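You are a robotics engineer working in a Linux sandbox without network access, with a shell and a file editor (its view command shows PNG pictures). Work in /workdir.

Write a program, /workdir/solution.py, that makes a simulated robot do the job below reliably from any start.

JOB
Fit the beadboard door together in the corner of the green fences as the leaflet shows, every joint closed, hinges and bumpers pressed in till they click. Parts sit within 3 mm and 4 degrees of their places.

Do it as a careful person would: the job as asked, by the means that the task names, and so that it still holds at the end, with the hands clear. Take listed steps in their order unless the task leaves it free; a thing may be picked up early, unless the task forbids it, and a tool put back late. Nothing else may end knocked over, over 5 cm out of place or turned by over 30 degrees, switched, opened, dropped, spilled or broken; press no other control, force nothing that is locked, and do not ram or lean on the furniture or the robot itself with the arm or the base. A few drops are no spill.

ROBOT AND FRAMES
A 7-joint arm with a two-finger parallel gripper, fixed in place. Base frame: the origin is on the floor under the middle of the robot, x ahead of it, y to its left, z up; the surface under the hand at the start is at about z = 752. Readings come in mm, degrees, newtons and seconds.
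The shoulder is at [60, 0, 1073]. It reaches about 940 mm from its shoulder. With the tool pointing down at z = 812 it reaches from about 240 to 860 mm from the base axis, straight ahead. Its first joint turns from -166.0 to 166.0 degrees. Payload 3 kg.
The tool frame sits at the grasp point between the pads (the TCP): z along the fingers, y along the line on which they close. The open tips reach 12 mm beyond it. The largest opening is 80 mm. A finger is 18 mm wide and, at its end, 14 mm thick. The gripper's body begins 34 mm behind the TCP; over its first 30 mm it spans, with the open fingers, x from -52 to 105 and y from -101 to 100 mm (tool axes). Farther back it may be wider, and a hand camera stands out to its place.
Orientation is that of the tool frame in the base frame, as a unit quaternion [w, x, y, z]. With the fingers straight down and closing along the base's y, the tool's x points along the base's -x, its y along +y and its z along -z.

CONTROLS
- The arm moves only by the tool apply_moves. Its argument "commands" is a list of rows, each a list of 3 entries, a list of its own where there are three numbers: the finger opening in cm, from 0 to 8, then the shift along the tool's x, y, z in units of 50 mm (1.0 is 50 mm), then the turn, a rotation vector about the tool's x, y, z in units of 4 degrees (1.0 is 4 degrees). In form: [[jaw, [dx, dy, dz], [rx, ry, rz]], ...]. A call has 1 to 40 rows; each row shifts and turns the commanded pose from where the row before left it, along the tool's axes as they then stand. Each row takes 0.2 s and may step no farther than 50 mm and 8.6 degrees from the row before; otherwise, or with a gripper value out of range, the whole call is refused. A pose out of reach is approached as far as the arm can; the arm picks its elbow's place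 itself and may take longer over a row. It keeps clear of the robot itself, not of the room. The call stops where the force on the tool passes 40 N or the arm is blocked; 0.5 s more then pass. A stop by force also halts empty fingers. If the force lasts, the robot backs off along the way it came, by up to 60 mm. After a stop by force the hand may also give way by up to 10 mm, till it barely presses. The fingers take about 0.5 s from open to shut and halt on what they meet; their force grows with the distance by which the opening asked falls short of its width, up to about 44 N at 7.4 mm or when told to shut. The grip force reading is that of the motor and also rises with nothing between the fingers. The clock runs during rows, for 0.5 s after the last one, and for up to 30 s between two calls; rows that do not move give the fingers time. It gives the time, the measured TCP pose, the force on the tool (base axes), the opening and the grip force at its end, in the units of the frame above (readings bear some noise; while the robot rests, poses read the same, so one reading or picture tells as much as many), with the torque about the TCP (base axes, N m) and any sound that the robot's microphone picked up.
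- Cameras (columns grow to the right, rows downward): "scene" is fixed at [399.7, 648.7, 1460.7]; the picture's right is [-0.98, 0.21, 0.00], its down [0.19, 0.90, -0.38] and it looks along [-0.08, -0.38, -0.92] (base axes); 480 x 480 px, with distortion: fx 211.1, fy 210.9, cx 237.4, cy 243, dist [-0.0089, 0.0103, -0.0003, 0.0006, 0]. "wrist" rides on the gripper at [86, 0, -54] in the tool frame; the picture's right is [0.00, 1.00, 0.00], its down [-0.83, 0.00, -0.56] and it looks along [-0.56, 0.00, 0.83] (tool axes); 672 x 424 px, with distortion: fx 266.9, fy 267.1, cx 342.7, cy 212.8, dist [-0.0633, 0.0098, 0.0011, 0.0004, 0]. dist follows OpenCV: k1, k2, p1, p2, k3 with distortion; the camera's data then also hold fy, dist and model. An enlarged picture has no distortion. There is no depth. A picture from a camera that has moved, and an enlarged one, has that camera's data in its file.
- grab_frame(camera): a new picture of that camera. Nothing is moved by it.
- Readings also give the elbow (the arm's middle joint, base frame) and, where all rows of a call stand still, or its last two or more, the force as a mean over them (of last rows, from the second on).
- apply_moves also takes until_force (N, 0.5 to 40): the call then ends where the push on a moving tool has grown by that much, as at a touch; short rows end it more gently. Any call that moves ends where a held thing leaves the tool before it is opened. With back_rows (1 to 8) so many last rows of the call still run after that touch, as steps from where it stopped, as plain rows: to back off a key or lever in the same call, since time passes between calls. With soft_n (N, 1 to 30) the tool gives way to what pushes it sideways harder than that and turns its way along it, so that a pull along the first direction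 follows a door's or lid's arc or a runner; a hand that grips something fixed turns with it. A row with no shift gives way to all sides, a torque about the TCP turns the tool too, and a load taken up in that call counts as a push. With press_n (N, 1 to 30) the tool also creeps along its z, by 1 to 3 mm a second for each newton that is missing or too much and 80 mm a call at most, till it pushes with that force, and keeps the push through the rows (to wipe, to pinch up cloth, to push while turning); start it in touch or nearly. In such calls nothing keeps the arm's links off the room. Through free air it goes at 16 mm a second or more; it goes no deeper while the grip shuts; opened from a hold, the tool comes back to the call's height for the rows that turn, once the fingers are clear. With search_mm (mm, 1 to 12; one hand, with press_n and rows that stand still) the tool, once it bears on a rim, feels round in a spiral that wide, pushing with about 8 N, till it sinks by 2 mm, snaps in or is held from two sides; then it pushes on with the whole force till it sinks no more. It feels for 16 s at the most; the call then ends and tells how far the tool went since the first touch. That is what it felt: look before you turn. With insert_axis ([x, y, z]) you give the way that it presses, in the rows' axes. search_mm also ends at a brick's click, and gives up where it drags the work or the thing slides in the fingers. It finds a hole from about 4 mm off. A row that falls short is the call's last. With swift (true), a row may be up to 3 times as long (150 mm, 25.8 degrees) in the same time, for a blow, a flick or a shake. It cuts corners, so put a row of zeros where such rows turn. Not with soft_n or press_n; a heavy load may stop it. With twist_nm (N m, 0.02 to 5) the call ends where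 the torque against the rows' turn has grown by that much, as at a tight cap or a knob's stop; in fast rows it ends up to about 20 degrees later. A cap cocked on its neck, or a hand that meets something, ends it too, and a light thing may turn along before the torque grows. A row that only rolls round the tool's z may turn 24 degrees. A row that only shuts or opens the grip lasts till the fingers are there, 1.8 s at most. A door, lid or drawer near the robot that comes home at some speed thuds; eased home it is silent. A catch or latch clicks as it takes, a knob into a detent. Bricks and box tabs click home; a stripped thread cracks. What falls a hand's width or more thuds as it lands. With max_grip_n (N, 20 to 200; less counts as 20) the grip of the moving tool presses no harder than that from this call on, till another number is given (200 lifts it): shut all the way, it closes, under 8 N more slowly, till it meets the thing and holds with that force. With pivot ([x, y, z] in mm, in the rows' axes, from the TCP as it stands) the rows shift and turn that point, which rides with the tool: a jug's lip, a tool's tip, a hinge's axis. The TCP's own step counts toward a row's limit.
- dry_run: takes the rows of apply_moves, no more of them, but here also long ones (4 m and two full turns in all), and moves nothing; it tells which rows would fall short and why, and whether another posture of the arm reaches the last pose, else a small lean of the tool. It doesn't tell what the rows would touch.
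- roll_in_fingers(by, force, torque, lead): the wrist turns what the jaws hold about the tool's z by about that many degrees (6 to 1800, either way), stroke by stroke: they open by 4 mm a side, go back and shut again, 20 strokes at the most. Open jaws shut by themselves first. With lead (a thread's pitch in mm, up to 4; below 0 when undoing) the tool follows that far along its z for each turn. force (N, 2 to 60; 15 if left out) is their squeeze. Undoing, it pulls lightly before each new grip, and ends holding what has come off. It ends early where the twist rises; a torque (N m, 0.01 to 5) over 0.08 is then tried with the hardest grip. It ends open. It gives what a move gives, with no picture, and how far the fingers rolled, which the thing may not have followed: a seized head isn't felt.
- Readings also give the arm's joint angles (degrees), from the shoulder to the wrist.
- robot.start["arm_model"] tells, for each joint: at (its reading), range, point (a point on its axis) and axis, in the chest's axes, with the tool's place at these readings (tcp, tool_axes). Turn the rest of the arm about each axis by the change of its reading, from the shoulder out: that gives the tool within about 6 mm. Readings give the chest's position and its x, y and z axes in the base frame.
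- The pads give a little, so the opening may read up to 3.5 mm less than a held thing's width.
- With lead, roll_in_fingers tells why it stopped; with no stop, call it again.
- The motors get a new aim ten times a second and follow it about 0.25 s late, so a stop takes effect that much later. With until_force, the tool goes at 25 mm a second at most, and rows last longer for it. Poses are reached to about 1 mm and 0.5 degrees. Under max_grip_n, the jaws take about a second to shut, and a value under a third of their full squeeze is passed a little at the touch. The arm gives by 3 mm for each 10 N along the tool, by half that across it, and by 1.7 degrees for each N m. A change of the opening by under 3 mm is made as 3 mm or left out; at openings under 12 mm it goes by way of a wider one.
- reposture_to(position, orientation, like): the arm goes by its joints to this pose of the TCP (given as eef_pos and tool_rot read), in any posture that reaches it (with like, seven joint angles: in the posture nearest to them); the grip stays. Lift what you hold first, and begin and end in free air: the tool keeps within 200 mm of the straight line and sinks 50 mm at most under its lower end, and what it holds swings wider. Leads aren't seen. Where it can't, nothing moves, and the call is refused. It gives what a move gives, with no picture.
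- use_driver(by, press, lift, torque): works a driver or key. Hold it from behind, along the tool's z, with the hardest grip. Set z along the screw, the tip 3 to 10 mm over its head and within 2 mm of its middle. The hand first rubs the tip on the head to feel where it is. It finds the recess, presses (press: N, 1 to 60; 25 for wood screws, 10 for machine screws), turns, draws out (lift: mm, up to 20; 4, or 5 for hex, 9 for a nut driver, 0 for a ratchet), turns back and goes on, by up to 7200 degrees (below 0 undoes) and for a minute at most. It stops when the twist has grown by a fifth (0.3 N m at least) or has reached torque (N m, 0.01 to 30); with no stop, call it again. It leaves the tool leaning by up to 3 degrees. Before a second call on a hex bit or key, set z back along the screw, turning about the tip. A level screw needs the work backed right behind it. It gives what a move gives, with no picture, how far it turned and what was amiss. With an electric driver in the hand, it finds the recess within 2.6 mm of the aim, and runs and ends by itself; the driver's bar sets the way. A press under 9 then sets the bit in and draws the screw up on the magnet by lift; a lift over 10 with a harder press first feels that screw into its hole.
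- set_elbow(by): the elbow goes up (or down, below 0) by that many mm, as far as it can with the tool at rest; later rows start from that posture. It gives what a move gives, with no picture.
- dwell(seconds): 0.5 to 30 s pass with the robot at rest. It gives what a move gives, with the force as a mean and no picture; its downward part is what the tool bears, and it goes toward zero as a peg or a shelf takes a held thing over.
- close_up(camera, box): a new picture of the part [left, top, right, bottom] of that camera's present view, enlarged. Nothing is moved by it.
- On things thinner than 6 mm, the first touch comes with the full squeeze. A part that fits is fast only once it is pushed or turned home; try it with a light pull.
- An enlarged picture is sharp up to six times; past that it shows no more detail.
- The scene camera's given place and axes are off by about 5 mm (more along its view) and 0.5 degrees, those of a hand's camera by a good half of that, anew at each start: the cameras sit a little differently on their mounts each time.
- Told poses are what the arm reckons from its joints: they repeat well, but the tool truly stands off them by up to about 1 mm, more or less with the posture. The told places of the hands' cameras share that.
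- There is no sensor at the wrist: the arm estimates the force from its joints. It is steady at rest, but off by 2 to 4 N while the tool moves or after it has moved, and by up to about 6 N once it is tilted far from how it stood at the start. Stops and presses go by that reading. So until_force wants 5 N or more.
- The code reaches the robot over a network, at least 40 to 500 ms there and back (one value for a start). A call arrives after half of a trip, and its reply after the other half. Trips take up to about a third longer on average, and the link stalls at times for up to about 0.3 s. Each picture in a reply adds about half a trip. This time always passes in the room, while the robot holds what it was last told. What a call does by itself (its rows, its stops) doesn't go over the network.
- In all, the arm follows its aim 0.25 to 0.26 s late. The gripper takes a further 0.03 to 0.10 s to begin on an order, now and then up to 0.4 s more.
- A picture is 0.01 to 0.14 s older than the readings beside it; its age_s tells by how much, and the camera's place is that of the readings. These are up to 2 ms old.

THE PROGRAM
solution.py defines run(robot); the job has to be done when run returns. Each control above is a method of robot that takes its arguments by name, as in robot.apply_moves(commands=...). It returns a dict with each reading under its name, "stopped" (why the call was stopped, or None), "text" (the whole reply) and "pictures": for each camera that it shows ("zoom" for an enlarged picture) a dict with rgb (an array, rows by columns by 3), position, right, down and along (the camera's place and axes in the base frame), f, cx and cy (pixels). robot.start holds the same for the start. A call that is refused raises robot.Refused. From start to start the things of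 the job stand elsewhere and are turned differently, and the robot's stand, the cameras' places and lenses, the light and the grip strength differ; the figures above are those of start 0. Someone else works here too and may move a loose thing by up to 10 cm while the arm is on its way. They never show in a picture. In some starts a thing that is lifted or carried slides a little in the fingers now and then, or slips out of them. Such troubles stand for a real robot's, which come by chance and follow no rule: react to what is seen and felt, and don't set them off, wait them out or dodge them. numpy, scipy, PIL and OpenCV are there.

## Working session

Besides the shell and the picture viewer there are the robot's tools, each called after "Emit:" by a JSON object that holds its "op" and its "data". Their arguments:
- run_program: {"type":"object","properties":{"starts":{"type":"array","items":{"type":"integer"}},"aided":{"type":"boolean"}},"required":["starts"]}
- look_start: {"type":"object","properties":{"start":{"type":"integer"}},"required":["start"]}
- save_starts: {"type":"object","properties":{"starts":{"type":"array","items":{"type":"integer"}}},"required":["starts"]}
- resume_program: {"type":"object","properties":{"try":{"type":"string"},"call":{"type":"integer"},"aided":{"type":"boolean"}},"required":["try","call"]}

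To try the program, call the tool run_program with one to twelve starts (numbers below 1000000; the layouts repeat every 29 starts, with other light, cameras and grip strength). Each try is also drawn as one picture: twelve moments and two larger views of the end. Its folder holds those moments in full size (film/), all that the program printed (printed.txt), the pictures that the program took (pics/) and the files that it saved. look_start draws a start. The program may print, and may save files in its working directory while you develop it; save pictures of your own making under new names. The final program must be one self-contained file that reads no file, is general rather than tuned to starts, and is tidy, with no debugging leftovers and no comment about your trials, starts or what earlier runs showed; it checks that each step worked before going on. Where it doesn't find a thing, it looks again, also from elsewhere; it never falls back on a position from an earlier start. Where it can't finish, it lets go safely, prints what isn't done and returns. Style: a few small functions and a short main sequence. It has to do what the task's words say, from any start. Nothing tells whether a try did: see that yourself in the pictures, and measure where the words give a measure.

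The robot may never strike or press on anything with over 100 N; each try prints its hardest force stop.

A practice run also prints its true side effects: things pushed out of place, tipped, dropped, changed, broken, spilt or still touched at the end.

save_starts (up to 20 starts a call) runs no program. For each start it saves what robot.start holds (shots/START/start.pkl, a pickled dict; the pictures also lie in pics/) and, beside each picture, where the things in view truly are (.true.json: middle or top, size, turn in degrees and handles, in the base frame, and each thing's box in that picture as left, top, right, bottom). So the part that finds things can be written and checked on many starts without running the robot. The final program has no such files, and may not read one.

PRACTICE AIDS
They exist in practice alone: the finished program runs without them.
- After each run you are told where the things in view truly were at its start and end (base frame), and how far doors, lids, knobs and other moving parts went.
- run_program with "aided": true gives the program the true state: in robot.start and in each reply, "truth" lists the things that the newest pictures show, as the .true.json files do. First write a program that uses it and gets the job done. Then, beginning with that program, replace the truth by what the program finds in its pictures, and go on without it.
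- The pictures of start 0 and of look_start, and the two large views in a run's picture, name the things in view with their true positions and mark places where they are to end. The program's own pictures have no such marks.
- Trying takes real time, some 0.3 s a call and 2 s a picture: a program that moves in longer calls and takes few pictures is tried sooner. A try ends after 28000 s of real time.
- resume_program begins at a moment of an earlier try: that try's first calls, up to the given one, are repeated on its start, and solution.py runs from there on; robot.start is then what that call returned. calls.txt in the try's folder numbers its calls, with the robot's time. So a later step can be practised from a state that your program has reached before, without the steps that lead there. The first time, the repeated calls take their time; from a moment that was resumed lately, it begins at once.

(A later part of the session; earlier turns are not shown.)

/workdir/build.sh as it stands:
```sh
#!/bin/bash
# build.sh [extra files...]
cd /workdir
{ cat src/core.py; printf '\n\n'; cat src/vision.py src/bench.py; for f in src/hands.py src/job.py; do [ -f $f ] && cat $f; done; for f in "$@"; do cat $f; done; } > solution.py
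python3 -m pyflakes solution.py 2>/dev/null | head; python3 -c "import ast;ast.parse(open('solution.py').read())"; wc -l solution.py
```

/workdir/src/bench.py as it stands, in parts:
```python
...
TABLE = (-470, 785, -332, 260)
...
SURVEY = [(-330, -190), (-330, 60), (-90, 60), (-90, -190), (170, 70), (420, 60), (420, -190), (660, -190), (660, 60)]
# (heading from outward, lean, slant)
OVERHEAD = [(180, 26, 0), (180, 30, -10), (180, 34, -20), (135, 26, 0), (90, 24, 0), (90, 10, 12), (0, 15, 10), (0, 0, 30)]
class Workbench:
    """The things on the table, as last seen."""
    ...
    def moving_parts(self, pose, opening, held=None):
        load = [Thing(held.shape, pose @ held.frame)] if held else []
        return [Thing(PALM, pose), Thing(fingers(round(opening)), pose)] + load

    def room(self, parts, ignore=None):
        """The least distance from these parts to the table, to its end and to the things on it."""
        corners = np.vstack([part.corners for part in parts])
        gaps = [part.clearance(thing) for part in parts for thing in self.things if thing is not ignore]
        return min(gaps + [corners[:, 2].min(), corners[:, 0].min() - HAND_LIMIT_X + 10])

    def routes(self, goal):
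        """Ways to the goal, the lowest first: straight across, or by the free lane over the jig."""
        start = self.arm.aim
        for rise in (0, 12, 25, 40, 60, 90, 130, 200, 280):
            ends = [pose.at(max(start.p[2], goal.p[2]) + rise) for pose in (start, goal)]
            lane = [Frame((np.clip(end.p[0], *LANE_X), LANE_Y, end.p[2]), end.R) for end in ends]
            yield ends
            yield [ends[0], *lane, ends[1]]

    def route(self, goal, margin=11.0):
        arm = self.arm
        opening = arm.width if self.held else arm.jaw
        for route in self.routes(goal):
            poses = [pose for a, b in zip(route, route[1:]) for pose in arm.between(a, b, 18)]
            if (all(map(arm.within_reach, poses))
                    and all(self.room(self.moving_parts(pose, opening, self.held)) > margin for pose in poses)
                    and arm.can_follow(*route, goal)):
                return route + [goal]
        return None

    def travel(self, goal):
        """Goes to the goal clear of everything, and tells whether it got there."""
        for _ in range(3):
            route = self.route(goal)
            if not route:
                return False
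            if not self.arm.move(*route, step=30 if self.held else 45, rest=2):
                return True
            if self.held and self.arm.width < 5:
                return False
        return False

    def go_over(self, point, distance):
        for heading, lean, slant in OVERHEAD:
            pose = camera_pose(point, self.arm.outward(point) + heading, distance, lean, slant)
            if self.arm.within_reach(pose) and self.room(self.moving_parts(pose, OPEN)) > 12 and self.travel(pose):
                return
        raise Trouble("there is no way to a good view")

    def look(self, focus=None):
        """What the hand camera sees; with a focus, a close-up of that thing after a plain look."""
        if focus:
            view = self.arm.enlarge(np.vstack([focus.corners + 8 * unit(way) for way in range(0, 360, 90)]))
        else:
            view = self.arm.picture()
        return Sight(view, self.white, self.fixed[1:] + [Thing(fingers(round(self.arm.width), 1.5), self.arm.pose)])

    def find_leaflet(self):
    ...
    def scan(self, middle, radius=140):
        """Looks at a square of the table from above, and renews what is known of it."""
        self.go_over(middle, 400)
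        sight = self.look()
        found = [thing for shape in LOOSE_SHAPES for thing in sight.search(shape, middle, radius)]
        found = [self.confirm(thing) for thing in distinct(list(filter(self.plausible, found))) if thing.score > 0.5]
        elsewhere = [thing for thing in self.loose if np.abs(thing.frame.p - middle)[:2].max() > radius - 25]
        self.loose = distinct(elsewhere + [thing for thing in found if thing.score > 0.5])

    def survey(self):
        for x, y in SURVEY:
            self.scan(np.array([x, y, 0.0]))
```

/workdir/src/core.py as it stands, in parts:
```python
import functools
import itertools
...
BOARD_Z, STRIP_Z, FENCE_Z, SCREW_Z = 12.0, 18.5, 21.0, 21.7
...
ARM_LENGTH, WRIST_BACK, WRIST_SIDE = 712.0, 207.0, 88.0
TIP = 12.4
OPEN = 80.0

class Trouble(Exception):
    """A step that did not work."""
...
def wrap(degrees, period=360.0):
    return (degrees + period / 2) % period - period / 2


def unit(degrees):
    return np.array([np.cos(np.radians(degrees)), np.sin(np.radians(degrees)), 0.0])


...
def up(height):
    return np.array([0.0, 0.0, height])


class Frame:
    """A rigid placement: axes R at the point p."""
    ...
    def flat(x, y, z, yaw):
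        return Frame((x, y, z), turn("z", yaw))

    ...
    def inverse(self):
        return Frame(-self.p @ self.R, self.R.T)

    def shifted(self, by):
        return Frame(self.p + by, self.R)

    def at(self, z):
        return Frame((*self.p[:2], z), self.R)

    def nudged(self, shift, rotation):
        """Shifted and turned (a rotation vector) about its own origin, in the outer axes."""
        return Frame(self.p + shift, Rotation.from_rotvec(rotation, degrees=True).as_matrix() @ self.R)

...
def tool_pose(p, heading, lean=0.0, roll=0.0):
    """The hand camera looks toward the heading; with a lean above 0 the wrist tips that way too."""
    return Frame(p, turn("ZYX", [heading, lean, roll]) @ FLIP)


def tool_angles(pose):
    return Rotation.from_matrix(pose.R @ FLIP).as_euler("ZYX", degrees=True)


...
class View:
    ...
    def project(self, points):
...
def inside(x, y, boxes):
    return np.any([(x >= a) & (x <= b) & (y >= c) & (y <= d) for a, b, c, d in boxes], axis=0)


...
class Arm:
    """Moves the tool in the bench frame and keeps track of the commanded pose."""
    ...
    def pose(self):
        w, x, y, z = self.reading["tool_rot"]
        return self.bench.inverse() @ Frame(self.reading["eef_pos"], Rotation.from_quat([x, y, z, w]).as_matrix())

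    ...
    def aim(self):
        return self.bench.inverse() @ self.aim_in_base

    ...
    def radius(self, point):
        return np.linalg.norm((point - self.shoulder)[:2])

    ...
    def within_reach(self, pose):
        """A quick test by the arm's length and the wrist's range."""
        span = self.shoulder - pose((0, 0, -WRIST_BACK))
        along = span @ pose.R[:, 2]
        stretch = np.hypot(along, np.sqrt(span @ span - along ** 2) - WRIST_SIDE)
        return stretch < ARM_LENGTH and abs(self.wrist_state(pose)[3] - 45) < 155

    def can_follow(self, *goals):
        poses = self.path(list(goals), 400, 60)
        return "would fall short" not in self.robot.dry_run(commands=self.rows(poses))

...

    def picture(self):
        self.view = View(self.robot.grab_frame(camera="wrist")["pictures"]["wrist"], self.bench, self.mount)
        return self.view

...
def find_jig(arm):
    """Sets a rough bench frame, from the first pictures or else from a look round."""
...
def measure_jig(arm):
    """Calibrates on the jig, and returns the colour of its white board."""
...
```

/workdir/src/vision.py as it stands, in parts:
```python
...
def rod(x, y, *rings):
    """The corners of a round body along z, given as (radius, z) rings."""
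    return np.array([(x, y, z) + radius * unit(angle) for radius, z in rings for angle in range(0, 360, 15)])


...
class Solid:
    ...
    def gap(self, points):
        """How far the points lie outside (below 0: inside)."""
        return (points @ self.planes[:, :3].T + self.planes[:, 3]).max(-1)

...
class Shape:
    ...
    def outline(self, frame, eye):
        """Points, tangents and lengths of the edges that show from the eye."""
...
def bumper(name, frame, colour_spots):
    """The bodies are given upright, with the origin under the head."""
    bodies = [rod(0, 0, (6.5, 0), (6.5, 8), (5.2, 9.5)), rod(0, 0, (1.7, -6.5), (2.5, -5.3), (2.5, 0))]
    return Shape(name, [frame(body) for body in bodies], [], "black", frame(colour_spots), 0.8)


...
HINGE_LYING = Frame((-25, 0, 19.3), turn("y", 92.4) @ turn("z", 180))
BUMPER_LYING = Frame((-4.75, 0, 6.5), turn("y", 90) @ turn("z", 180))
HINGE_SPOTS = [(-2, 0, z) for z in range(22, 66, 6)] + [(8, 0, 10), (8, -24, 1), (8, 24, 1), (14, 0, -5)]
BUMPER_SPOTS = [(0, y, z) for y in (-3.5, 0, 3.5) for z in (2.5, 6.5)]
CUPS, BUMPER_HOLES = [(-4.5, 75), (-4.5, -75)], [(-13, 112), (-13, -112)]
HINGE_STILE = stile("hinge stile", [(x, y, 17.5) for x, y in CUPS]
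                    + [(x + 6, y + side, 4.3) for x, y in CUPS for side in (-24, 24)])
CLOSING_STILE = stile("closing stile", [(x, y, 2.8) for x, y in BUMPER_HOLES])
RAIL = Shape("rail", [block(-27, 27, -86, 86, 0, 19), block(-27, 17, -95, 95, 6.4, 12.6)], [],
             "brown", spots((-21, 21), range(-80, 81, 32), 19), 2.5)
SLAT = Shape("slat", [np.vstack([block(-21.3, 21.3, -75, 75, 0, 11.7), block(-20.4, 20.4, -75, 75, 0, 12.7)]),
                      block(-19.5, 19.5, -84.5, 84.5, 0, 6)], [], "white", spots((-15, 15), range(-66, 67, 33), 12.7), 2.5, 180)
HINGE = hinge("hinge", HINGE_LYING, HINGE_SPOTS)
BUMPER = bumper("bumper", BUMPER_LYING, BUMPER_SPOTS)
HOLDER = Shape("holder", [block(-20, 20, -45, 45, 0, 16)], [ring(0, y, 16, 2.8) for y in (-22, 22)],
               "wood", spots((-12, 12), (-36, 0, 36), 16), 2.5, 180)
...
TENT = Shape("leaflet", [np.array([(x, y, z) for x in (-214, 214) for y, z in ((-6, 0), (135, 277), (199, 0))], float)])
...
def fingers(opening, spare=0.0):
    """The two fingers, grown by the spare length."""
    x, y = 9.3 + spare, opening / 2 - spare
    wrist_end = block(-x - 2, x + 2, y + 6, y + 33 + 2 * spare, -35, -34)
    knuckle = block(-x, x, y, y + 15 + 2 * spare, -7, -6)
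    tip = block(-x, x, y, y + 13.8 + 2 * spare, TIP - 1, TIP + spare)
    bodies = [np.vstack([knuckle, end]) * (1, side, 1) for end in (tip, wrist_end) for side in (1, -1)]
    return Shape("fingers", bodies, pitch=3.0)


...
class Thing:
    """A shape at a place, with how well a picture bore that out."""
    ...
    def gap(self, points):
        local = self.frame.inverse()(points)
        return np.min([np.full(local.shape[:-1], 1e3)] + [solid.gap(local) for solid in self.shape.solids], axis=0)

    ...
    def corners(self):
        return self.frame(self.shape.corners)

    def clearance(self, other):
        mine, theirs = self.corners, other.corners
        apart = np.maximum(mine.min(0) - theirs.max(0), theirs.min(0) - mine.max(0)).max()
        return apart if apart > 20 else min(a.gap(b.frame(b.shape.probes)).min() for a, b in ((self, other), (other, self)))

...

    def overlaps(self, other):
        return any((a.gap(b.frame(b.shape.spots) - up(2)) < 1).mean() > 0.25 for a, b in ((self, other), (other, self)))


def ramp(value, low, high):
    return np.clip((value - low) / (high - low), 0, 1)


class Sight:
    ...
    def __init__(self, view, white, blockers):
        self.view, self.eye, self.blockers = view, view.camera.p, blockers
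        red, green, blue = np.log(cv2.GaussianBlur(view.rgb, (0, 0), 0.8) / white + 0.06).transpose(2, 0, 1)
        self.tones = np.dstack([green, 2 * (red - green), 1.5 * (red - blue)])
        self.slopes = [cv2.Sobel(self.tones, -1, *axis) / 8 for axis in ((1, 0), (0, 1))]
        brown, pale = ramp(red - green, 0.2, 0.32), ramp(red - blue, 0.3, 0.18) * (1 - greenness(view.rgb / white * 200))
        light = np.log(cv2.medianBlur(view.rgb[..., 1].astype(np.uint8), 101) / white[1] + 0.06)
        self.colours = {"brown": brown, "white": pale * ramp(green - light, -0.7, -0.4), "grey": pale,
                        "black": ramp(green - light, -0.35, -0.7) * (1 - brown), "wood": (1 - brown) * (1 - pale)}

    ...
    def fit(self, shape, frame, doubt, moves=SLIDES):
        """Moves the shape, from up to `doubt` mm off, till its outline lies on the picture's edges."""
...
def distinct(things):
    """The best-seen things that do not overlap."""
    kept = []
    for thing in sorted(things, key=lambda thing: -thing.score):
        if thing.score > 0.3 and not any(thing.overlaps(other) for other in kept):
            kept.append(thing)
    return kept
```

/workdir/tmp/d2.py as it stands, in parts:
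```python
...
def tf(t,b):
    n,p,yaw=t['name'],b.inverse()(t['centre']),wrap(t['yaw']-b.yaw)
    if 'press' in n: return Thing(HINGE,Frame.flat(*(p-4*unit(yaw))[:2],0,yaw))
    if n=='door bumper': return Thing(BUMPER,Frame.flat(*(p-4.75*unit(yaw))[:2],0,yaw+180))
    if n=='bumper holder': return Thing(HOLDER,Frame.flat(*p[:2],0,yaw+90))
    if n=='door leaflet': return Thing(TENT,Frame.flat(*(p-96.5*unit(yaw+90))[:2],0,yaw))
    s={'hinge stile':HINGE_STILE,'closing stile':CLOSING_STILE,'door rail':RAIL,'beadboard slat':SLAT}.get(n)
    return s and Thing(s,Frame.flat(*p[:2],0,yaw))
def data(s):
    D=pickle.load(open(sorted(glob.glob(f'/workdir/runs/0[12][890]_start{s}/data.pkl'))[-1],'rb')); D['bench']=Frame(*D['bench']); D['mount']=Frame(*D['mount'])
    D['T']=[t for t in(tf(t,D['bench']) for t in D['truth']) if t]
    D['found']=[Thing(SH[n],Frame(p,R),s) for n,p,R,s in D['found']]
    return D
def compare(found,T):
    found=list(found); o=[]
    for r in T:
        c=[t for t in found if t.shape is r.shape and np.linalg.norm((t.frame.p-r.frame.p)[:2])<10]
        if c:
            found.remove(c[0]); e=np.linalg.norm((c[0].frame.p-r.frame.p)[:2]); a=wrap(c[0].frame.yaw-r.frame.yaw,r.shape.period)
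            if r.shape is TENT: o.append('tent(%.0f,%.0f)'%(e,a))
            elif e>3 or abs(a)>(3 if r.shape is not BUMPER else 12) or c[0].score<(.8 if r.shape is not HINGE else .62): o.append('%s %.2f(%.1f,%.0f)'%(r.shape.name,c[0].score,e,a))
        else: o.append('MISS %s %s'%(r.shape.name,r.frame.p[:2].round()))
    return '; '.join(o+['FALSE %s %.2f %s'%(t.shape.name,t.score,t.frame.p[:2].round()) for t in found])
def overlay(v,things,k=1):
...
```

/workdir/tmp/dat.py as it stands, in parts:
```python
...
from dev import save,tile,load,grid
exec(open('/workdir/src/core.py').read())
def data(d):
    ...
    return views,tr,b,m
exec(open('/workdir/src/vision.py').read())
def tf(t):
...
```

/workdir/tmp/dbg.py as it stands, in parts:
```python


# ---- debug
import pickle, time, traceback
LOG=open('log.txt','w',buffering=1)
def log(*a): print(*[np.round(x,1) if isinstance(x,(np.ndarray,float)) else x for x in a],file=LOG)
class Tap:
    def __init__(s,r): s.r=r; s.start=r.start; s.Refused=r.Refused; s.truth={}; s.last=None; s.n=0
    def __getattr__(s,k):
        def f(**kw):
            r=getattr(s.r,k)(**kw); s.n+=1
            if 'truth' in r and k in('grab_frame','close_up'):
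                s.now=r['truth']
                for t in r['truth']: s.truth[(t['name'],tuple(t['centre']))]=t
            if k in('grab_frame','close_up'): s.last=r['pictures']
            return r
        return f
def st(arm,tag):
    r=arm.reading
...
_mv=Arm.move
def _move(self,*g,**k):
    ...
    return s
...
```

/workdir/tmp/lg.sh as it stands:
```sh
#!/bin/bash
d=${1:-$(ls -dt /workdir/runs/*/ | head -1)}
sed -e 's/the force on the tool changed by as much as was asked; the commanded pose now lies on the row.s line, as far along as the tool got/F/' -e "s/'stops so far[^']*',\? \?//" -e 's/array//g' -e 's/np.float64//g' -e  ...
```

```bash
cd /workdir; export OMP_NUM_THREADS=1; python3 - <<'E'
v=open('src/vision.py').read()
v=v.replace("bodies = [rod(0, 0, (6.5, 0), (6.5, 8), (5.2, 9.5)), rod(0, 0, (1.7, -6.5), (2.5, -5.3), (2.5, 0))]",
"bodies = [rod(0, 0, (6, -3.7), (6.5, -3.3), (6.5, 3.3), (5.2, 4.8)), rod(0, 0, (1.5, -11.5), (2.4, -10.3), (2.4, -3.7))]")
v=v.replace('''"""The bodies are given upright, with the origin under the head."""''','''"""The bodies are given upright, with the origin in the middle of the head."""''')
v=v.replace("BUMPER_LYING = Frame((-4.75, 0, 6.5),","BUMPER_LYING = Frame((0, 0, 6.5),")
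v=v.replace("for z in (2.5, 6.5)]","for z in (-1.5, 2)]")
v=v.replace('''"black": ramp(green - light, -0.35, -0.7) * (1 - brown),''','''"black": ramp(green, -0.45, -0.75) * ramp(red - blue, 0.35, 0.2),
                       ''')
v=v.replace('''    def overlaps(self, other):
        return any((a.gap(b.frame(b.shape.spots) - up(2)) < 1).mean() > 0.25 for a, b in ((self, other), (other, self)))
''','''    def overlaps(self, other):
        return any((a.gap(b.frame(b.shape.spots) - up(2)) < 1).mean() > 0.25 for a, b in ((self, other), (other, self)))

    def moved(self, frame):
        return Thing(self.shape, frame, self.score)
''')
open('src/vision.py','w').write(v)
E
cat > src/hands.py <<'E'


# ---------------------------------------------------------------- taking, dragging and putting down

# Where a shape can be held: the place, the heading there, the width, how far the jaws may be askew, and a cost.
Handle = collections.namedtuple("Handle", "x y way width askew cost")
Grasp = collections.namedtuple("Grasp", "cost pose held opening width")
HANDLES = {
    HINGE_STILE: [Handle(0, y, 90, 54, 0, abs(y) / 3) for y in (0, -20, 20, -40, 40)],
    CLOSING_STILE: [Handle(0, y, 90, 54, 0, abs(y) / 3) for y in (0, -20, 20, -40, 40)],
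    RAIL: [Handle(0, y, 90, 54, 0, abs(y) / 4) for y in (0, -20, 20, -40, 40, -60, 60)],
    SLAT: [Handle(0, y, 90, 42.4, 0, abs(y) / 5) for y in (0, -20, 20, -40, 40, -60, 60)],
    HINGE: [Handle(12, 0, 0, 17.6, 20, 0), Handle(32, 0, 0, 17.6, 20, 12), Handle(-26, 0, 0, 62, 0, 20),
            Handle(-29, 25, 90, 12, 20, 25), Handle(-29, -25, 90, 12, 20, 25)],
    BUMPER: [Handle(x, 0, 0, 12, 20, abs(x)) for x in (0, -5, 5)] + [Handle(-3, y, 90, 15, 20, 12 + abs(y)) for y in (0, -5, 5)],
}
HOVER = 26.0


def with_tips_at(pose, height, opening):
    """The pose, raised or lowered till the fingers' lowest corner is at this height."""
    return pose.shifted(up(height - pose(fingers(round(opening)).corners)[:, 2].min()))


def possible_grasps(thing, tips):
    """Every way of holding the thing with the fingertips that high above its underside, the plainest first."""
    leans = (0, -10, 10, -20, 20) if thing.shape.size > 60 else (0, -15, 15, -25, 25, 35, 45)
    grasps = []
    for handle, side, lean in itertools.product(HANDLES[thing.shape], (0, 180), leans):
        askew = {0, -handle.askew, handle.askew}
        for twist, roll, spare in itertools.product(askew, askew, (14, 7)):
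            place = thing.frame @ Frame.flat(handle.x, handle.y, 0, handle.way + side)
            opening = min(OPEN, handle.width + spare + 0.4 * (abs(twist) + abs(roll)))
            local = with_tips_at(tool_pose((0, 0, 0), twist, lean, roll), tips, opening)
            held = thing.moved((place @ tool_pose(local.p, 0, lean)).inverse() @ thing.frame)
            cost = handle.cost + abs(lean) / 2 + abs(twist) / 2 + abs(roll) + (14 - spare) / 2
            grasps.append(Grasp(cost, place @ local, held, opening, handle.width))
    return sorted(grasps, key=lambda grasp: grasp.cost)


def free_grasps(bench, thing, tips, targets, itself=None):
    """The grasps that the arm reaches, with room for the hand both here and at one of the targets."""
    def fits(pose, opening, margin):
        return bench.arm.within_reach(pose) and bench.room(bench.moving_parts(pose, opening), itself or thing) > margin

    for grasp in possible_grasps(thing, tips):
        if fits(grasp.pose, grasp.opening, 0.9) and all(part.clearance(thing) > 0.5 for part in bench.moving_parts(grasp.pose, grasp.opening)):
            for target in targets:
                if fits(target @ grasp.held.frame.inverse(), grasp.width + 6, 0.3):
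                    yield grasp, target
E
sed -i 's/^import functools/import collections\nimport functools/' src/core.py
sed -i "s/Frame.flat(\*(p-4.75\*unit(yaw))\[:2\],0,yaw+180)/Frame.flat(*(p-4.75*unit(yaw))[:2],0,yaw+180)/" tmp/d2.py
cat > tmp/t8.py <<'E'
exec(open('/workdir/tmp/d2.py').read())
import time
class R: start=dict(tool_rot=[0,0,1,0],eef_pos=[400,0,1000])
STEPS=[(HINGE_STILE,10.5,(30,-144,12,0)),(RAIL,10.5,(156,-32,12,-90))]+[(SLAT,2.5,(95+42.6*k,-146,18.5,0)) for k in range(4)]+[(RAIL,4,(158,-261,12,90)),(CLOSING_STILE,4,(275,-140,12,180))]+[(HINGE,2,(175,-130,31,0))]*2+[(BUMPER,1.2,(262,-130,31,0))]*2
def world(s):
    D=data(s); arm=Arm(R); arm.bench=D['bench']; b=Workbench(arm,D['white'])
    b.loose=[t for t in D['found'] if t.shape is not TENT and (t.score>.65)]; b.fixed+=[t for t in D['found'] if t.shape is TENT]
    return b
if __name__=='__main__':
  for s in map(int,sys.argv[1:]):
    b=world(s); o=[]; t0=time.time()
    for sh,tips,tg in STEPS:
        T=[Frame.flat(*tg[:3],tg[3]+k) for k in range(0,360,sh.period)]
        c=[(next(free_grasps(b,t,tips,T),None),t) for t in b.loose if t.shape is sh]
        if not c: o.append('none'); continue
        g,t=min(c,key=lambda c:c[0][0].cost if c[0] else 1e3)
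        if not g: o.append('NO %s %s r%d y%d tent%d'%(sh.name,t.frame.p[:2].round(),b.arm.radius(t.frame.p),t.frame.yaw,b.fixed[1].frame.inverse()(t.frame.p)[1]))
        elif g[0].cost>12: o.append('%s c%d w%d %s'%(sh.name,g[0].cost,g[0].width,tool_angles(g[0].pose)[1:].round()))
        b.loose.remove(t)
    print(s,'; '.join(o),round(time.time()-t0))
E
python3 tmp/t8.py 1 14 2 6 7 9 11 12 13 21 22 25 27 28
```

```text
1 NO slat [-190.  132.] r846 y107 tent68; rail c15 w54 [10.  0.] 1
14 slat c14 w42 [-20.   0.]; hinge c32 w17 [-25.  20.]; bumper c37 w12 [-15. -20.] 1
2 NO closing stile [ 382. -106.] r617 y-2 tent-203; hinge c12 w17 [-25.   0.] 1
6 NO slat [-325.   26.] r829 y146 tent-117; NO rail [22. 85.] r727 y-94 tent-71 1
7  1
9 slat c22 w42 [20.  0.]; hinge c27 w62 [-15.   0.] 1
11 slat c14 w42 [-20.   0.] 1
12  1
13  1
21 closing stile c13 w54 [0. 0.] 1
22 NO slat [-209.  145.] r854 y101 tent65 1
25 NO slat [-235.  111.] r870 y80 tent-46; hinge c17 w17 [-15.   0.] 1
27 NO slat [-84. 102.] r869 y70 tent-60; hinge c12 w17 [25.  0.]; bumper c22 w12 [-25.   0.] 1
28 hinge c25 w12 [0. 0.]; none 0
```

```bash
cd /workdir; export OMP_NUM_THREADS=1; sed -i 's/abs(self.wrist_state(pose)\[3\] - 45) < 155/abs(self.wrist_state(pose)[3] - 45) < 162/' src/core.py
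cat > src/hands.py <<'E'


# ---------------------------------------------------------------- taking, dragging, putting down and pushing

# Where a shape can be held: the place, the heading there, the width, how far the jaws may be askew, and a cost.
Handle = collections.namedtuple("Handle", "place way width twists rolls cost")
Grasp = collections.namedtuple("Grasp", "cost pose held opening width")
STRAIGHT, SKEW, ANY, TILT = (0,), (0, -20, 20), (0, -20, 20, -40, 40), (0, -10, 10)
STILE_HANDLES = [Handle((0, y, 0), 90, 54, STRAIGHT, TILT, abs(y) / 3) for y in (0, -20, 20, -40, 40)]
HANDLES = {
    HINGE_STILE: STILE_HANDLES,
    CLOSING_STILE: STILE_HANDLES,
    RAIL: [Handle((0, y, 0), 90, 54, STRAIGHT, TILT, abs(y) / 4) for y in (0, -20, 20, -40, 40, -60, 60)],
    SLAT: [Handle((0, y, 0), 90, 42.4, STRAIGHT, STRAIGHT, abs(y) / 5) for y in (0, -20, 20, -40, 40, -60, 60)],
    HINGE: [Handle((x, 0, 0), 0, 17.6, SKEW, TILT, x / 2 - 6) for x in (12, 22, 32)]
           + [Handle((-27, 0, 13), 0, 62, STRAIGHT, TILT, 25)]
           + [Handle((-29, y, 15), 90, 13, SKEW, TILT, 30) for y in (-27, 27)],
    BUMPER: [Handle((x, 0, 0), 0, 12, ANY, STRAIGHT, abs(x)) for x in (0, -6, 6)]
            + [Handle((-3, y, 0), 90, 15, ANY, STRAIGHT, 12 + abs(y)) for y in (0, -6, 6)],
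}
HOVER, DRAG_OPENING = 26.0, 14


def with_tips_at(pose, height, opening):
    """The pose, raised or lowered till the fingers' lowest corner is at this height."""
    return pose.shifted(up(height - pose(fingers(round(opening)).corners)[:, 2].min()))


@functools.lru_cache(None)
def grasps_of(shape, tips):
    """Every way of holding the shape with the fingertips that high above its underside, the plainest first."""
    leans = (0, -10, 10, -20, 20) if shape.size > 60 else (0, -15, 15, -25, 25, 35, 45)
    grasps = []
    for handle, side, lean in itertools.product(HANDLES[shape], (0, 180), leans):
        place = Frame.flat(*handle.place, handle.way + side)
        square = place @ with_tips_at(tool_pose((0, 0, 0), 0, lean), tips, OPEN)
        for twist, roll, spare in itertools.product(handle.twists, handle.rolls if tips < 5 else STRAIGHT, (14, 7)):
            opening = min(OPEN, round(handle.width + spare + 0.35 * abs(twist)))
            pose = place @ with_tips_at(tool_pose((0, 0, 0), twist, lean, roll), 1.2 if roll else tips, opening)
            cost = handle.cost + (abs(lean) + abs(twist) + 14 - spare) / 2 + 2 * abs(roll)
            grasps.append(Grasp(cost, pose, Thing(shape, square.inverse()), opening, handle.width))
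    return sorted(grasps, key=lambda grasp: grasp.cost)


def free_grasps(bench, thing, frame, tips, targets):
    """(grasp, target) where the hand has reach and room both with the thing at that frame and at the target."""
    for grasp in grasps_of(thing.shape, tips):
        pose = frame @ grasp.pose
        if (bench.fits(pose, grasp.opening, 0.9, thing)
                and all(part.clearance(thing.moved(frame)) > 0.5 for part in bench.moving_parts(pose, grasp.opening))):
            for target in targets:
                if bench.fits(target @ grasp.held.frame.inverse(), grasp.width + 6, 0.3, thing):
                    yield grasp, target


def dragging_poses(bench, thing):
    """Hand poses with the fingertips on top of the thing, the plainest first."""
    for handle, inward in itertools.product(HANDLES[thing.shape], (0, 10)):
        outward = bench.arm.outward(thing.frame.p)
        spot = thing.frame(handle.place) - inward * unit(outward)
        column = spot + np.outer(np.arange(0, 45, 0.5), up(1))
        solid = column[thing.gap(column) < 0]
        for heading, lean in ((90, 0), (0, 0), (0, -20), (180, 20), (180, 35), (180, 45)) if len(solid) else ():
            yield with_tips_at(tool_pose(spot, outward + heading, lean), solid[-1, 2], DRAG_OPENING)


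def plan_drag(bench, thing, tips, targets):
    """The hand's pose and the shortest shift that brings the thing to where it is easy to take."""
    poses = [pose for pose in dragging_poses(bench, thing) if bench.fits(pose, DRAG_OPENING, 2, thing)]
    ways = list(bench.arm.outward(thing.frame.p) + 180 + np.array(sorted(range(-160, 181, 20), key=abs)))
    for length, way in itertools.product(range(15, 280, 15), list(ways)):
        shift = length * unit(way)
        slid = thing.moved(thing.frame.shifted(shift + up(3)))
        if way not in ways:
            continue
        if bench.room([slid], thing) < 1.5 or not inside(*slid.corners.T[:2], [TABLE]).all():
            ways.remove(way)
            continue
        ends = [next(free_grasps(bench, thing, thing.frame.shifted(share * shift), tips, targets), None) for share in (1, 0.7)]
        for pose in poses if all(ends) and ends[0][0].cost < 12 else ():
            if all(bench.fits(pose.shifted(share * shift), DRAG_OPENING, 2, thing) for share in (0.25, 0.5, 0.75, 1)):
                return pose, shift
    return None
E
python3 - <<'E'
b=open('/workdir/src/bench.py').read()
b=b.replace('''    def routes(self, goal):''','''    def fits(self, pose, opening, margin, ignore=None):
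        return self.arm.within_reach(pose) and self.room(self.moving_parts(pose, opening), ignore) > margin

    def routes(self, goal):''').replace("if self.arm.within_reach(pose) and self.room(self.moving_parts(pose, OPEN)) > 12 and self.travel(pose):","if self.fits(pose, OPEN, 12) and self.travel(pose):")
open('/workdir/src/bench.py','w').write(b)
t=open('/workdir/tmp/t8.py').read()
t=t.replace("free_grasps(b,t,tips,T)","free_grasps(b,t,t.frame,tips,T)")
t=t.replace("        elif g[0].cost>12","""        if not g:
            d=plan_drag(b,t,tips,T); o.append('drag %s %s'%(tool_angles(d[0]).round(),d[1][:2].round()) if d else 'NO DRAG')
        elif g[0].cost>12""")
open('/workdir/tmp/t8.py','w').write(t)
E
python3 tmp/t8.py 1 14 2 6 7 9 11 12 13 21 22 25 27 28
```

```text
1 NO slat [-190.  132.] r846 y107 tent68; drag [117. -20.   0.] [ 34. -67.]; rail c15 w54 [10.  0.] 1
14 slat c14 w42 [-20.   0.]; hinge c32 w17 [-25.  10.]; bumper c38 w12 [45. -0.] 0
2 hinge c12 w17 [25.  0.] 0
6 NO slat [-325.   26.] r829 y146 tent-117; drag [129. -20.   0.] [ 19. -23.]; rail c20 w54 [ 0. 10.] 0
7  0
9 slat c22 w42 [20.  0.]; hinge c32 w17 [-25. -10.] 1
11 slat c14 w42 [-20.   0.] 0
12  0
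13  0
21 closing stile c13 w54 [0. 0.] 0
22 NO slat [-209.  145.] r854 y101 tent65; drag [-61.  35.   0.] [  9. -59.] 0
25 NO slat [-235.  111.] r870 y80 tent-46; drag [-64.  35.   0.] [ 26. -54.]; hinge c17 w17 [-15.   0.] 0
27 NO slat [-84. 102.] r869 y70 tent-60; drag [-71.  35.   0.] [-60. -67.]; hinge c12 w17 [25.  0.]; bumper c22 w12 [-25.   0.] 1
28 hinge c30 w13 [0. 0.]; none 0
```

```bash
cd /workdir; cat >> src/hands.py <<'E'


def drag(bench, thing, pose, shift):
    arm = bench.arm
    arm.jaw = DRAG_OPENING
    if not bench.travel(pose.shifted(up(HOVER))) or not bench.still_there(thing):
        return
    if not arm.move(pose.shifted(up(3)), until_force=7, step=5):
        arm.move(pose.shifted(up(-3)), until_force=6, step=1)
        pressed = arm.pose.shifted(up(-1.8))
        arm.move(pressed, pressed.shifted(1.1 * shift), step=6)
    arm.rise(HOVER)
    bench.scan(thing.frame.p + shift)


def grip(bench, thing, grasp):
    """Goes down round the thing from the hovering place and shuts the fingers on it."""
    arm, pose = bench.arm, thing.frame @ grasp.pose
    arm.move(pose.shifted(up(HOVER - 3)))
    if not arm.move(pose, until_force=8, step=4):
        arm.move(jaw=0, rest=5)
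        if abs(arm.width - grasp.width) < 5:
            bench.loose.remove(thing)
            bench.held = grasp.held
            return True
        arm.move(jaw=grasp.opening, rest=3)
    arm.rise(HOVER)
    return False


def take(bench, shape, tips, targets):
    """Picks up the handiest loose thing of this shape, and returns the target that the grasp suits."""
    arm, misses = bench.arm, 0
    for _ in range(10):
        things = bench.find(shape)
        plans = sorted(((*plan, thing) for thing in things
                        for plan in itertools.islice(free_grasps(bench, thing, thing.frame, tips, targets), misses + 1)),
                       key=lambda plan: plan[0].cost)
        if len(plans) <= misses:
            thing, move = next(((thing, move) for thing in things for move in [plan_drag(bench, thing, tips, targets)] if move), (None, None))
            if not move:
                break
            drag(bench, thing, *move)
            misses = 0
            continue
        grasp, target, thing = plans[misses]
        pose = thing.frame @ grasp.pose
        arm.jaw = grasp.opening
        if not bench.travel(pose.shifted(up(HOVER)), then=[pose]):
            misses += 1
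        elif bench.still_there(thing):
            if grip(bench, thing, grasp):
                return target
            misses += 1
            bench.scan(thing.frame.p)
    raise Trouble(f"the {shape.name} could not be picked up")


def let_go(bench, spare=6):
    """Opens the fingers, rises, and returns the thing where it was left."""
    arm, held = bench.arm, bench.held
    thing, bench.held = held.moved(arm.pose @ held.frame), None
    arm.move(jaw=arm.width + spare, rest=3)
    arm.rise(HOVER)
    return thing


def carry(bench, pose):
    """Brings what is held to that pose of the hand. If it falls on the way, looks for it there."""
    if bench.travel(pose) and bench.arm.width > 5:
        return True
    if bench.arm.width > 5:
        raise Trouble(f"there is no way to carry the {bench.held.shape.name}")
    bench.held = None
    bench.scan(bench.arm.pose.at(0).p)
    return False


def bring(bench, shape, tips, targets):
    """Lays a loose thing of this shape at one of the targets, and returns it as it is seen there."""
    arm = bench.arm
    for _ in range(6):
        target = take(bench, shape, tips, targets)
        pose = target @ bench.held.frame.inverse()
        if carry(bench, pose.shifted(up(HOVER))):
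            if not arm.move(pose.shifted(up(5)), until_force=7, step=4):
                arm.move(pose.shifted(up(-3)), until_force=6, step=1.5)
            thing = let_go(bench).moved(target)
            bench.loose.append(thing)
            if bench.still_there(thing, 8):
                return thing
    raise Trouble(f"the {shape.name} could not be laid down")


def push(bench, thing, slot, heading, opening, force, tips):
    """Slides the thing along the heading till it is home, and returns by how much it stopped short."""
    arm, way = bench.arm, unit(heading)
    rear, home = ((frame(thing.shape.corners) @ way).min() for frame in (thing.frame, slot))
    beside = thing.frame.at(tips + TIP).p
    end = tool_pose(beside + (home - FINGER_HALF - beside @ way) * way, heading)
    start = end.shifted((min(rear - home, 0) - 7) * way)
    arm.jaw = opening
    if not bench.travel(start.shifted(up(HOVER))) or arm.move(start, until_force=8, step=5):
        arm.rise(HOVER)
        return None
    if not arm.move(end.shifted(-3 * way), until_force=force, step=4):
        arm.move(end.shifted((4 + 0.6 * force) * way), until_force=force, step=1.5)
    short = (end.p - arm.pose.p) @ way
    back = end.shifted(-(short + 4) * way)
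    arm.move(back, back, back.shifted(up(HOVER)))
    thing.frame = thing.frame.shifted((home - rear) * way)
    return short
E
cat > src/job.py <<'E'


# ---------------------------------------------------------------- the boards

# A board is laid down at an offset from its slot and then pushed: (heading, opening, force, fingertip height).
Board = collections.namedtuple("Board", "name shape slot offset tips pushes")
BOARDS = [
    Board("hinge stile", HINGE_STILE, Frame.flat(27, -130, BOARD_Z, 0), (3, -14, 0), 10.5, [(90, 20, 12, 15), (180, 80, 12, 21)]),
    Board("first rail", RAIL, Frame.flat(140, -27, BOARD_Z, -90), (22, -3, 0), 10.5, [(90, 80, 10, 21), (180, 10, 25, 15)]),
    *[Board(f"slat {k + 1}", SLAT, Frame.flat(75.7 + 42.6 * k, -130, STRIP_Z, 0), (20, -20, 0), 2.5, [(180, 80, 8, 21), (90, 0, 20, 15)])
      for k in range(4)],
    Board("second rail", RAIL, Frame.flat(140, -233, BOARD_Z, 90), (22, -29, 0), 4.0, [(180, 10, 20, 15), (90, 80, 25, 15)]),
    Board("closing stile", CLOSING_STILE, Frame.flat(253, -130, BOARD_Z, 180), (30, -14, 0), 4.0, [(90, 10, 10, 15), (180, 80, 30, 15)]),
]


def measure(bench, things):
    """Renews the places of built things from above."""
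    bench.go_over(np.mean([thing.frame.p for thing in things], axis=0), 260)
    sight = bench.look()
    for thing in things:
        seen = sight.fit(thing.shape, thing.frame, 5)
        thing.frame, thing.score = seen.frame, seen.score


def is_home(thing, slot):
    return (thing.score > 0.5 and np.linalg.norm(thing.frame.p - slot.p) < 2.5
            and abs(wrap(thing.frame.yaw - slot.yaw, thing.shape.period)) < 2)


def fit_board(bench, board):
    drop = board.slot.shifted(board.offset)
    thing = bring(bench, board.shape, board.tips, [drop.nudged(0, up(yaw)) for yaw in range(0, 360, board.shape.period)])
    bench.loose.remove(thing)
    bench.built.append(thing)
    for extra in (0, 5, 8):
        for heading, opening, force, tips in board.pushes:
            push(bench, thing, board.slot, heading, opening, force + extra, tips)
        thing.frame = board.slot
        measure(bench, [thing])
        if is_home(thing, board.slot):
            return thing
    raise Trouble(f"the {board.name} does not go home")


def run(robot):
    arm = Arm(robot)
    find_jig(arm)
    bench = Workbench(arm, measure_jig(arm))
    bench.find_leaflet()
    bench.survey()
    for board in BOARDS:
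        fit_board(bench, board)
E
python3 - <<'E'
b=open('/workdir/src/bench.py').read()
b=b.replace("def route(self, goal, margin=11.0):","def route(self, goal, then, margin=11.0):").replace("arm.can_follow(*route, goal)","arm.can_follow(*route, goal, *then)")
b=b.replace('''    def travel(self, goal):
        """Goes to the goal clear of everything, and tells whether it got there."""''','''    def travel(self, goal, then=()):
        """Goes to the goal clear of everything, if it can go on from there, and tells whether it arrived."""''').replace("self.route(goal)","self.route(goal, then)")
b=b.replace("opening = arm.width if self.held else arm.jaw","opening = arm.width if self.held else max(arm.jaw, arm.width)")
b=b.replace('''        self.loose = distinct(elsewhere + [thing for thing in found if thing.score > 0.5])
''','''        self.loose = distinct(elsewhere + [thing for thing in found if thing.score > LEAST_SCORE.get(thing.shape, 0.7)])
''')
b=b.replace('''# (heading from outward''','''LEAST_SCORE = {HINGE: 0.5, HOLDER: 0.58}
# (heading from outward''')
b+='''
    def find(self, shape):
        """The loose things of this shape; if none is known, the table is searched anew, from shifted places."""
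        for (dx, dy), (x, y) in itertools.product(((0, 0), (50, 40)), SURVEY):
            things = [thing for thing in self.loose if thing.shape is shape]
            if things:
                return things
            self.scan(np.array([x + dx, y + dy, 0.0]))
        raise Trouble(f"no {shape.name} is to be found")

    def still_there(self, thing, doubt=5):
        """Renews the thing's place from where the hand is. If it has gone, looks round for it."""
        seen = self.look().fit(thing.shape, thing.frame, doubt + 1)
        if seen.score > 0.85 * LEAST_SCORE.get(thing.shape, 0.7) and np.linalg.norm(seen.frame.p - thing.frame.p) < doubt:
            thing.frame = seen.frame
            return True
        self.scan(thing.frame.p)
        return False
'''
b=b.replace('''        self.go_over(middle, 400)
        sight = self.look()
        found = [thing for shape''','''        self.arm.jaw = OPEN
        self.go_over(middle, 400)
        sight = self.look()
        found = [thing for shape''')
open('/workdir/src/bench.py','w').write(b)
c=open('/workdir/src/core.py').read()
c=c.replace('''    def picture(self):''','''    def rise(self, height):
        self.move(self.aim.shifted(up(height)), rest=2)

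    def picture(self):''').replace("TIP = 12.4\n","TIP, FINGER_HALF = 12.4, 9.3\n")
open('/workdir/src/core.py','w').write(c)
v=open('/workdir/src/vision.py').read()
v=v.replace("x, y = 9.3 + spare,","x, y = FINGER_HALF + spare,")
open('/workdir/src/vision.py','w').write(v)
E
cat >> tmp/dbg.py <<'E'
def fs(f): return '(%.1f %.1f %.1f y%.1f)'%(*f.p,f.yaw)
def true_near(arm,t):
    T=getattr(arm.robot,'now',None)
    if not T: return ''
    k=t.shape.name.split()[-1]; c=[(arm.bench.inverse()(x['centre']),wrap(x['yaw']-arm.bench.yaw),x['tilt']) for x in T if x['name'].endswith(k)]
    if not c: return 'T?'
    p,y,tl=min(c,key=lambda c:np.linalg.norm(c[0]-t.frame.p)); return 'T(%.1f %.1f %.1f y%.0f t%.0f)'%(*p,y,tl)
def wrapf(owner,name,pre=None,post=None):
    f=owner[name] if isinstance(owner,dict) else getattr(owner,name)
    def g(*a,**k):
        if pre: pre(*a,**k)
        r=f(*a,**k)
        if post: post(r,*a,**k)
        return r
    if isinstance(owner,dict): owner[name]=g
    else: setattr(owner,name,g)
G=globals(); FITS=[]; NS=[0]
def snap(sight,things,tag):
    v=sight.view; im=v.rgb.astype(np.uint8).copy()
    for t in things:
        P,_,_=t.shape.outline(t.frame,v.camera.p)
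        for u in v.project(P):
            if 0<=u[0]<im.shape[1]-1 and 0<=u[1]<im.shape[0]-1: im[int(u[1]+.5),int(u[0]+.5)]=(0,255,255)
    NS[0]+=1; cv2.imwrite('ov_%03d_%s.jpg'%(NS[0],tag.replace(' ','_')),im[:,:,::-1],[1,92])
def _pf(r,s,*a,**k): FITS.append((s,r)); del FITS[:-30]
wrapf(Sight,'fit',post=_pf)
_sc=Workbench.scan
def _scan(b,m,*a,**k):
    if getattr(b,'_st',None):
        s,r=FITS[-1]; log('  NOT there',r.shape.name,'score %.2f'%r.score,fs(r.frame),'was',b._st,true_near(b.arm,r)); snap(s,[r],'gone'); b._st=None
    _sc(b,m,*a,**k)
    if getattr(b,'_surveyed',0): log('  scan',m,[(t.shape.name,round(float(t.score),2),fs(t.frame)) for t in b.loose if np.abs(t.frame.p-m)[:2].max()<150])
Workbench.scan=_scan
def _ps(r,b,*a): b._surveyed=1; log('survey n',b.arm.robot.n,'; '.join('%s %.2f %s'%(t.shape.name[:9],t.score,t.frame.p[:2].round()) for t in b.loose+b.fixed[1:]))
wrapf(Workbench,'survey',post=_ps)
def _s0(b,t,*a,**k): b._st=fs(t.frame)
def _s1(r,b,t,*a,**k):
    if r: s,f=FITS[-1]; log('  there',t.shape.name,'%.2f'%f.score,b._st,'->',fs(t.frame),true_near(b.arm,t)); snap(s,[f],t.shape.name)
    b._st=None
wrapf(Workbench,'still_there',_s0,_s1)
wrapf(Workbench,'travel',post=lambda r,b,g,*a,**k: r or log('  travel FAILED',g.p,tool_angles(g),'from',b.arm.aim.p))
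def _cf(r,arm,*g):
    if not r: log('   dry_run no',g[-1].p,tool_angles(g[-1]),len(g))
wrapf(Arm,'can_follow',post=_cf)
def state(b,tag):
    T=lambda L:[(t.shape.name,t.frame.p,t.frame.R,t.score) for t in L]
    pickle.dump(dict(bench=(b.arm.bench.p,b.arm.bench.R),mount=(b.arm.mount.p,b.arm.mount.R),white=b.white,fixed=T(b.fixed),loose=T(b.loose),built=T(b.built)),open('state_%d.pkl'%b.arm.robot.n,'wb'))
    log('==',tag,'n',b.arm.robot.n,'t',b.arm.reading['time_s'])
if 'push' in G:
    wrapf(G,'push',post=lambda r,b,t,s,h,*a: log('  push',h,'short',r))
    wrapf(G,'grip',post=lambda r,b,t,g: log('  grip',r,'cost %d'%g.cost,tool_angles(t.frame@g.pose).round(),'w',b.arm.width))
    wrapf(G,'drag',pre=lambda b,t,p,s: log('  drag',t.shape.name,fs(t.frame),tool_angles(p).round(),s))
    wrapf(G,'let_go',pre=lambda b,*a,**k: log('  let go',fs(b.arm.pose@b.held.frame),'w',b.arm.width))
    wrapf(G,'measure',post=lambda r,b,T: [log('  measured',t.shape.name,'%.2f'%t.score,fs(t.frame),true_near(b.arm,t)) for t in T])
    wrapf(G,'fit_board',pre=lambda b,bd,*a: state(b,bd.name))
    _run=run
    def run(robot):
        try: _run(Tap(robot))
        except Exception: log(traceback.format_exc()[-900:]); print(traceback.format_exc()[-300:])
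        log('cpu',time.process_time())
E
./build.sh tmp/dbg.py
```

```text
1151 solution.py
```

Emit:
{"op": "run_program", "data": {"starts": [27], "aided": true}}

```text
start 27: the program ran to its end; ended at 409 s after 233 calls; force stops 0; side effects: none; picture: runs/020_start27/film.png
truly, at the start (base frame, mm): hinge stile middle [251.0, 567.0, 749.0], turned -43.0 degrees; closing stile middle [617.0, 286.0, 749.0], turned 132.0 degrees; door rail middle [204.0, 646.0, 749.0], turned -52.0 degrees; door rail middle [629.0, 164.0, 749.0], turned 132.0 degrees; beadboard slat middle [86.0, 675.0, 746.0], turned -43.0 degrees; beadboard slat middle [696.0, 123.0, 746.0], turned -47.0 degrees; beadboard slat middle [448.0, 779.0, 746.0], turned 25.0 degrees; beadboard slat middle [35.0, 747.0, 746.0], turned -55.0 degrees; press-in hinge middle [848.0, 59.0, 758.0], turned -83.0 degrees; press-in hinge middle [801.0, 315.0, 758.0], turned -82.0 degrees; door bumper middle [888.0, 179.0, 746.0], turned 142.0 degrees; bumper holder middle [706.0, 30.0, 748.0], turned 45.0 degrees
truly, at the end (base frame, mm): hinge stile middle [362.0, 536.0, 761.0], turned -45.0 degrees; closing stile middle [617.0, 286.0, 749.0], turned 132.0 degrees; door rail middle [515.0, 529.0, 761.0], turned -135.0 degrees; door rail middle [629.0, 164.0, 749.0], turned 132.0 degrees; beadboard slat middle [426.0, 472.0, 765.0], turned -45.0 degrees; beadboard slat middle [396.0, 502.0, 765.0], turned -45.0 degrees; beadboard slat middle [379.0, 770.0, 746.0], turned 27.0 degrees; beadboard slat middle [457.0, 442.0, 765.0], turned 135.0 degrees; press-in hinge middle [801.0, 315.0, 758.0], turned -82.0 degrees
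, up(yaw)) for yaw in range(0, 360, board.shape.period)])
  File "solution.py", line 981, in bring
    target = take(bench, shape, tips, targets)
  File "solution.py", line 954, in take
    raise Trouble(f"the {shape.name} could not be picked up")
<run_path>.Trouble: the slat could not be picked up
```

```bash
cd /workdir; tmp/lg.sh | cut -c1-200
```

```text
survey n 69 hinge sti 1.00 [ -73. -186.]; closing s 1.00 [ 383. -127.]; slat 0.99 [-84. 102.]; slat 0.98 [ 555. -187.]; rail 0.97 [-162. -165.]; slat 0.97 [-266. -227.]; rail 0.96 [ 479. -205.]; bumpe
== hinge stile n 69 t 85.6
 there hinge stile 1.00 (-72.9 -186.3 0.0 y2.5) -> (-74.0 -185.3 0.0 y2.3) T(-73.1 -186.9 9.4 y2 t0)
 grip True cost 3 [92. 0. 0.] w 53.6
 let go (31.1 -143.7 11.1 y-0.2) w 53.6
 there hinge stile 1.00 (30.0 -144.0 12.0 y0.0) -> (29.8 -143.7 12.0 y0.1) T(30.9 -145.1 21.4 y0 t0)
 push 90 short -0.3
 push 180 short -0.3
 measured hinge stile 1.00 (27.0 -129.9 12.0 y-0.1) T(27.3 -130.3 21.4 y0 t0)
== first rail n 97 t 134.6
 there rail 0.98 (-161.7 -164.5 0.0 y-7.4) -> (-162.8 -162.9 0.0 y-7.6) T(-162.2 -164.3 9.4 y-7 t0)
 grip True cost 0 [82. 0. 0.] w 53.5
 let go (162.2 -30.0 12.3 y-89.9) w 53.5
 there rail 0.98 (162.0 -30.0 12.0 y-90.0) -> (161.4 -28.8 12.0 y-89.8) T(160.3 -29.9 21.4 y-90 t0)
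 push 90 short -0.2
 push 180 short -1.0
 measured rail 0.82 (139.5 -26.9 12.0 y-90.4) T(139.8 -27.7 21.4 y-90 t0)
== slat 1 n 125 t 188.6
 there slat 0.98 (554.8 -186.6 0.0 y-1.6) -> (553.5 -185.1 0.0 y-1.5) T(555.6 -186.1 6.4 y-2 t0)
 grip True cost 0 [88. 0. 0.] w 41.9
 let go (95.3 -148.8 17.8 y-0.1) w 41.9
 there slat 0.99 (95.7 -150.0 18.5 y0.0) -> (93.7 -149.8 18.5 y-0.3) T(95.2 -150.1 25.4 y0 t0)
 push 180 short -0.7
 push 90 short -0.5
 measured slat 0.87 (76.6 -129.4 18.5 y-0.0) T(76.8 -130.3 25.4 y0 t0)
== slat 2 n 153 t 245.4
 there slat 0.99 (-265.9 -227.0 0.0 y2.1) -> (-267.5 -226.3 0.0 y2.1) T(-266.1 -227.2 6.4 y2 t0)
 grip True cost 0 [92. 0. 0.] w 41.9
 let go (138.6 -148.8 18.6 y0.0) w 41.9
 there slat 0.99 (138.3 -150.0 18.5 y0.0) -> (137.3 -148.7 18.5 y0.1) T(138.4 -149.4 25.4 y0 t0)
 push 180 short -0.5
 push 90 short -0.3
 measured slat 0.86 (119.2 -128.9 18.5 y0.0) T(118.6 -129.6 25.4 y0 t0)
== slat 3 n 181 t 302.4
 there slat 0.98 (-352.1 -212.4 0.0 y169.9) -> (-352.5 -213.5 0.0 y170.0) T(-353.1 -212.4 6.4 y-10 t0)
 grip True cost 0 [-100. 0. 0.] w 41.9
 let go (180.9 -149.3 18.8 y-0.1) w 41.9
 there slat 0.99 (180.9 -150.0 18.5 y0.0) -> (179.6 -148.5 18.5 y0.1) T(180.8 -149.4 25.4 y-180 t0)
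 push 180 short -0.7
 push 90 short -0.4
 measured slat 0.85 (161.3 -128.8 18.5 y0.1) T(161.0 -129.6 25.4 y-180 t0)
== slat 4 n 209 t 357.9
 drag slat (-83.7 101.8 0.0 y70.2) [-71. 35. 0.] [-59.6 -67.5 0. ]
 there slat 0.94 (-83.7 101.8 0.0 y70.2) -> (-83.9 101.9 0.0 y70.1) T(-83.7 102.3 6.4 y70 t0)
 scan [-143.5 34.5 0. ] [('slat', 1.0, '(-127.5 50.8 0.0 y72.1)')]
 travel FAILED [-70.4 32.3 42.3] [162.1 -10. 0. ] from [-121.8 -14.6 314.1]
 travel FAILED [-70.4 32.3 42.3] [162.1 -10. 0. ] from [-121.8 -14.6 314.1]
 travel FAILED [-70.4 32.3 42.3] [162.1 -10. 0. ] from [-121.8 -14.6 314.1]
 travel FAILED [-70.4 32.3 42.3] [162.1 -10. 0. ] from [-121.8 -14.6 314.1]
 drag slat (-127.5 50.8 0.0 y72.1) [113. -20. -0.] [ 5.7 -13.9 0. ]
 there slat 0.92 (-127.5 50.8 0.0 y72.1) -> (-128.3 52.8 0.0 y72.3) T(-127.5 51.4 6.4 y72 t0)
 scan [-122.6 38.9 0. ] [('slat', 1.0, '(-125.5 46.7 0.0 y72.1)')]
 travel FAILED [-87.5 34.4 42.3] [162.1 -10. 0. ] from [-101.9 -10.9 313.9]
 travel FAILED [-87.5 34.4 42.3] [162.1 -10. 0. ] from [-101.9 -10.9 313.9]
 travel FAILED [-87.5 34.4 42.3] [162.1 -10. 0. ] from [-101.9 -10.9 313.9]
 travel FAILED [-87.5 34.4 42.3] [162.1 -10. 0. ] from [-101.9 -10.9 313.9]
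Traceback (most recent call last):
 File "solution.py", line 1149, in run
 try: _run(Tap(robot))
 ~~~~^^^^^^^^^^^^
 File "solution.py", line 1063, in run
 fit_board(bench, board)
 ~~~~~~~~~^^^^^^^^^^^^^^
 File "solution.py", line 1103, in g
 r=f(*a,**k)
 File "solution.py", line 1043, in fit_board
 thing = bring(bench, board.shape, board.tips, [drop.nudged(0, up(yaw)) for yaw in range(0, 360, board.shape.period)])
 File "solution.py", line 981, in bring
 target = take(bench, shape, tips, targets)
 File "solution.py", line 954, in take
 raise Trouble(f"the {shape.name} could not be picked up")
<run_path>.Trouble: the slat could not be picked up

cpu 19.3
```

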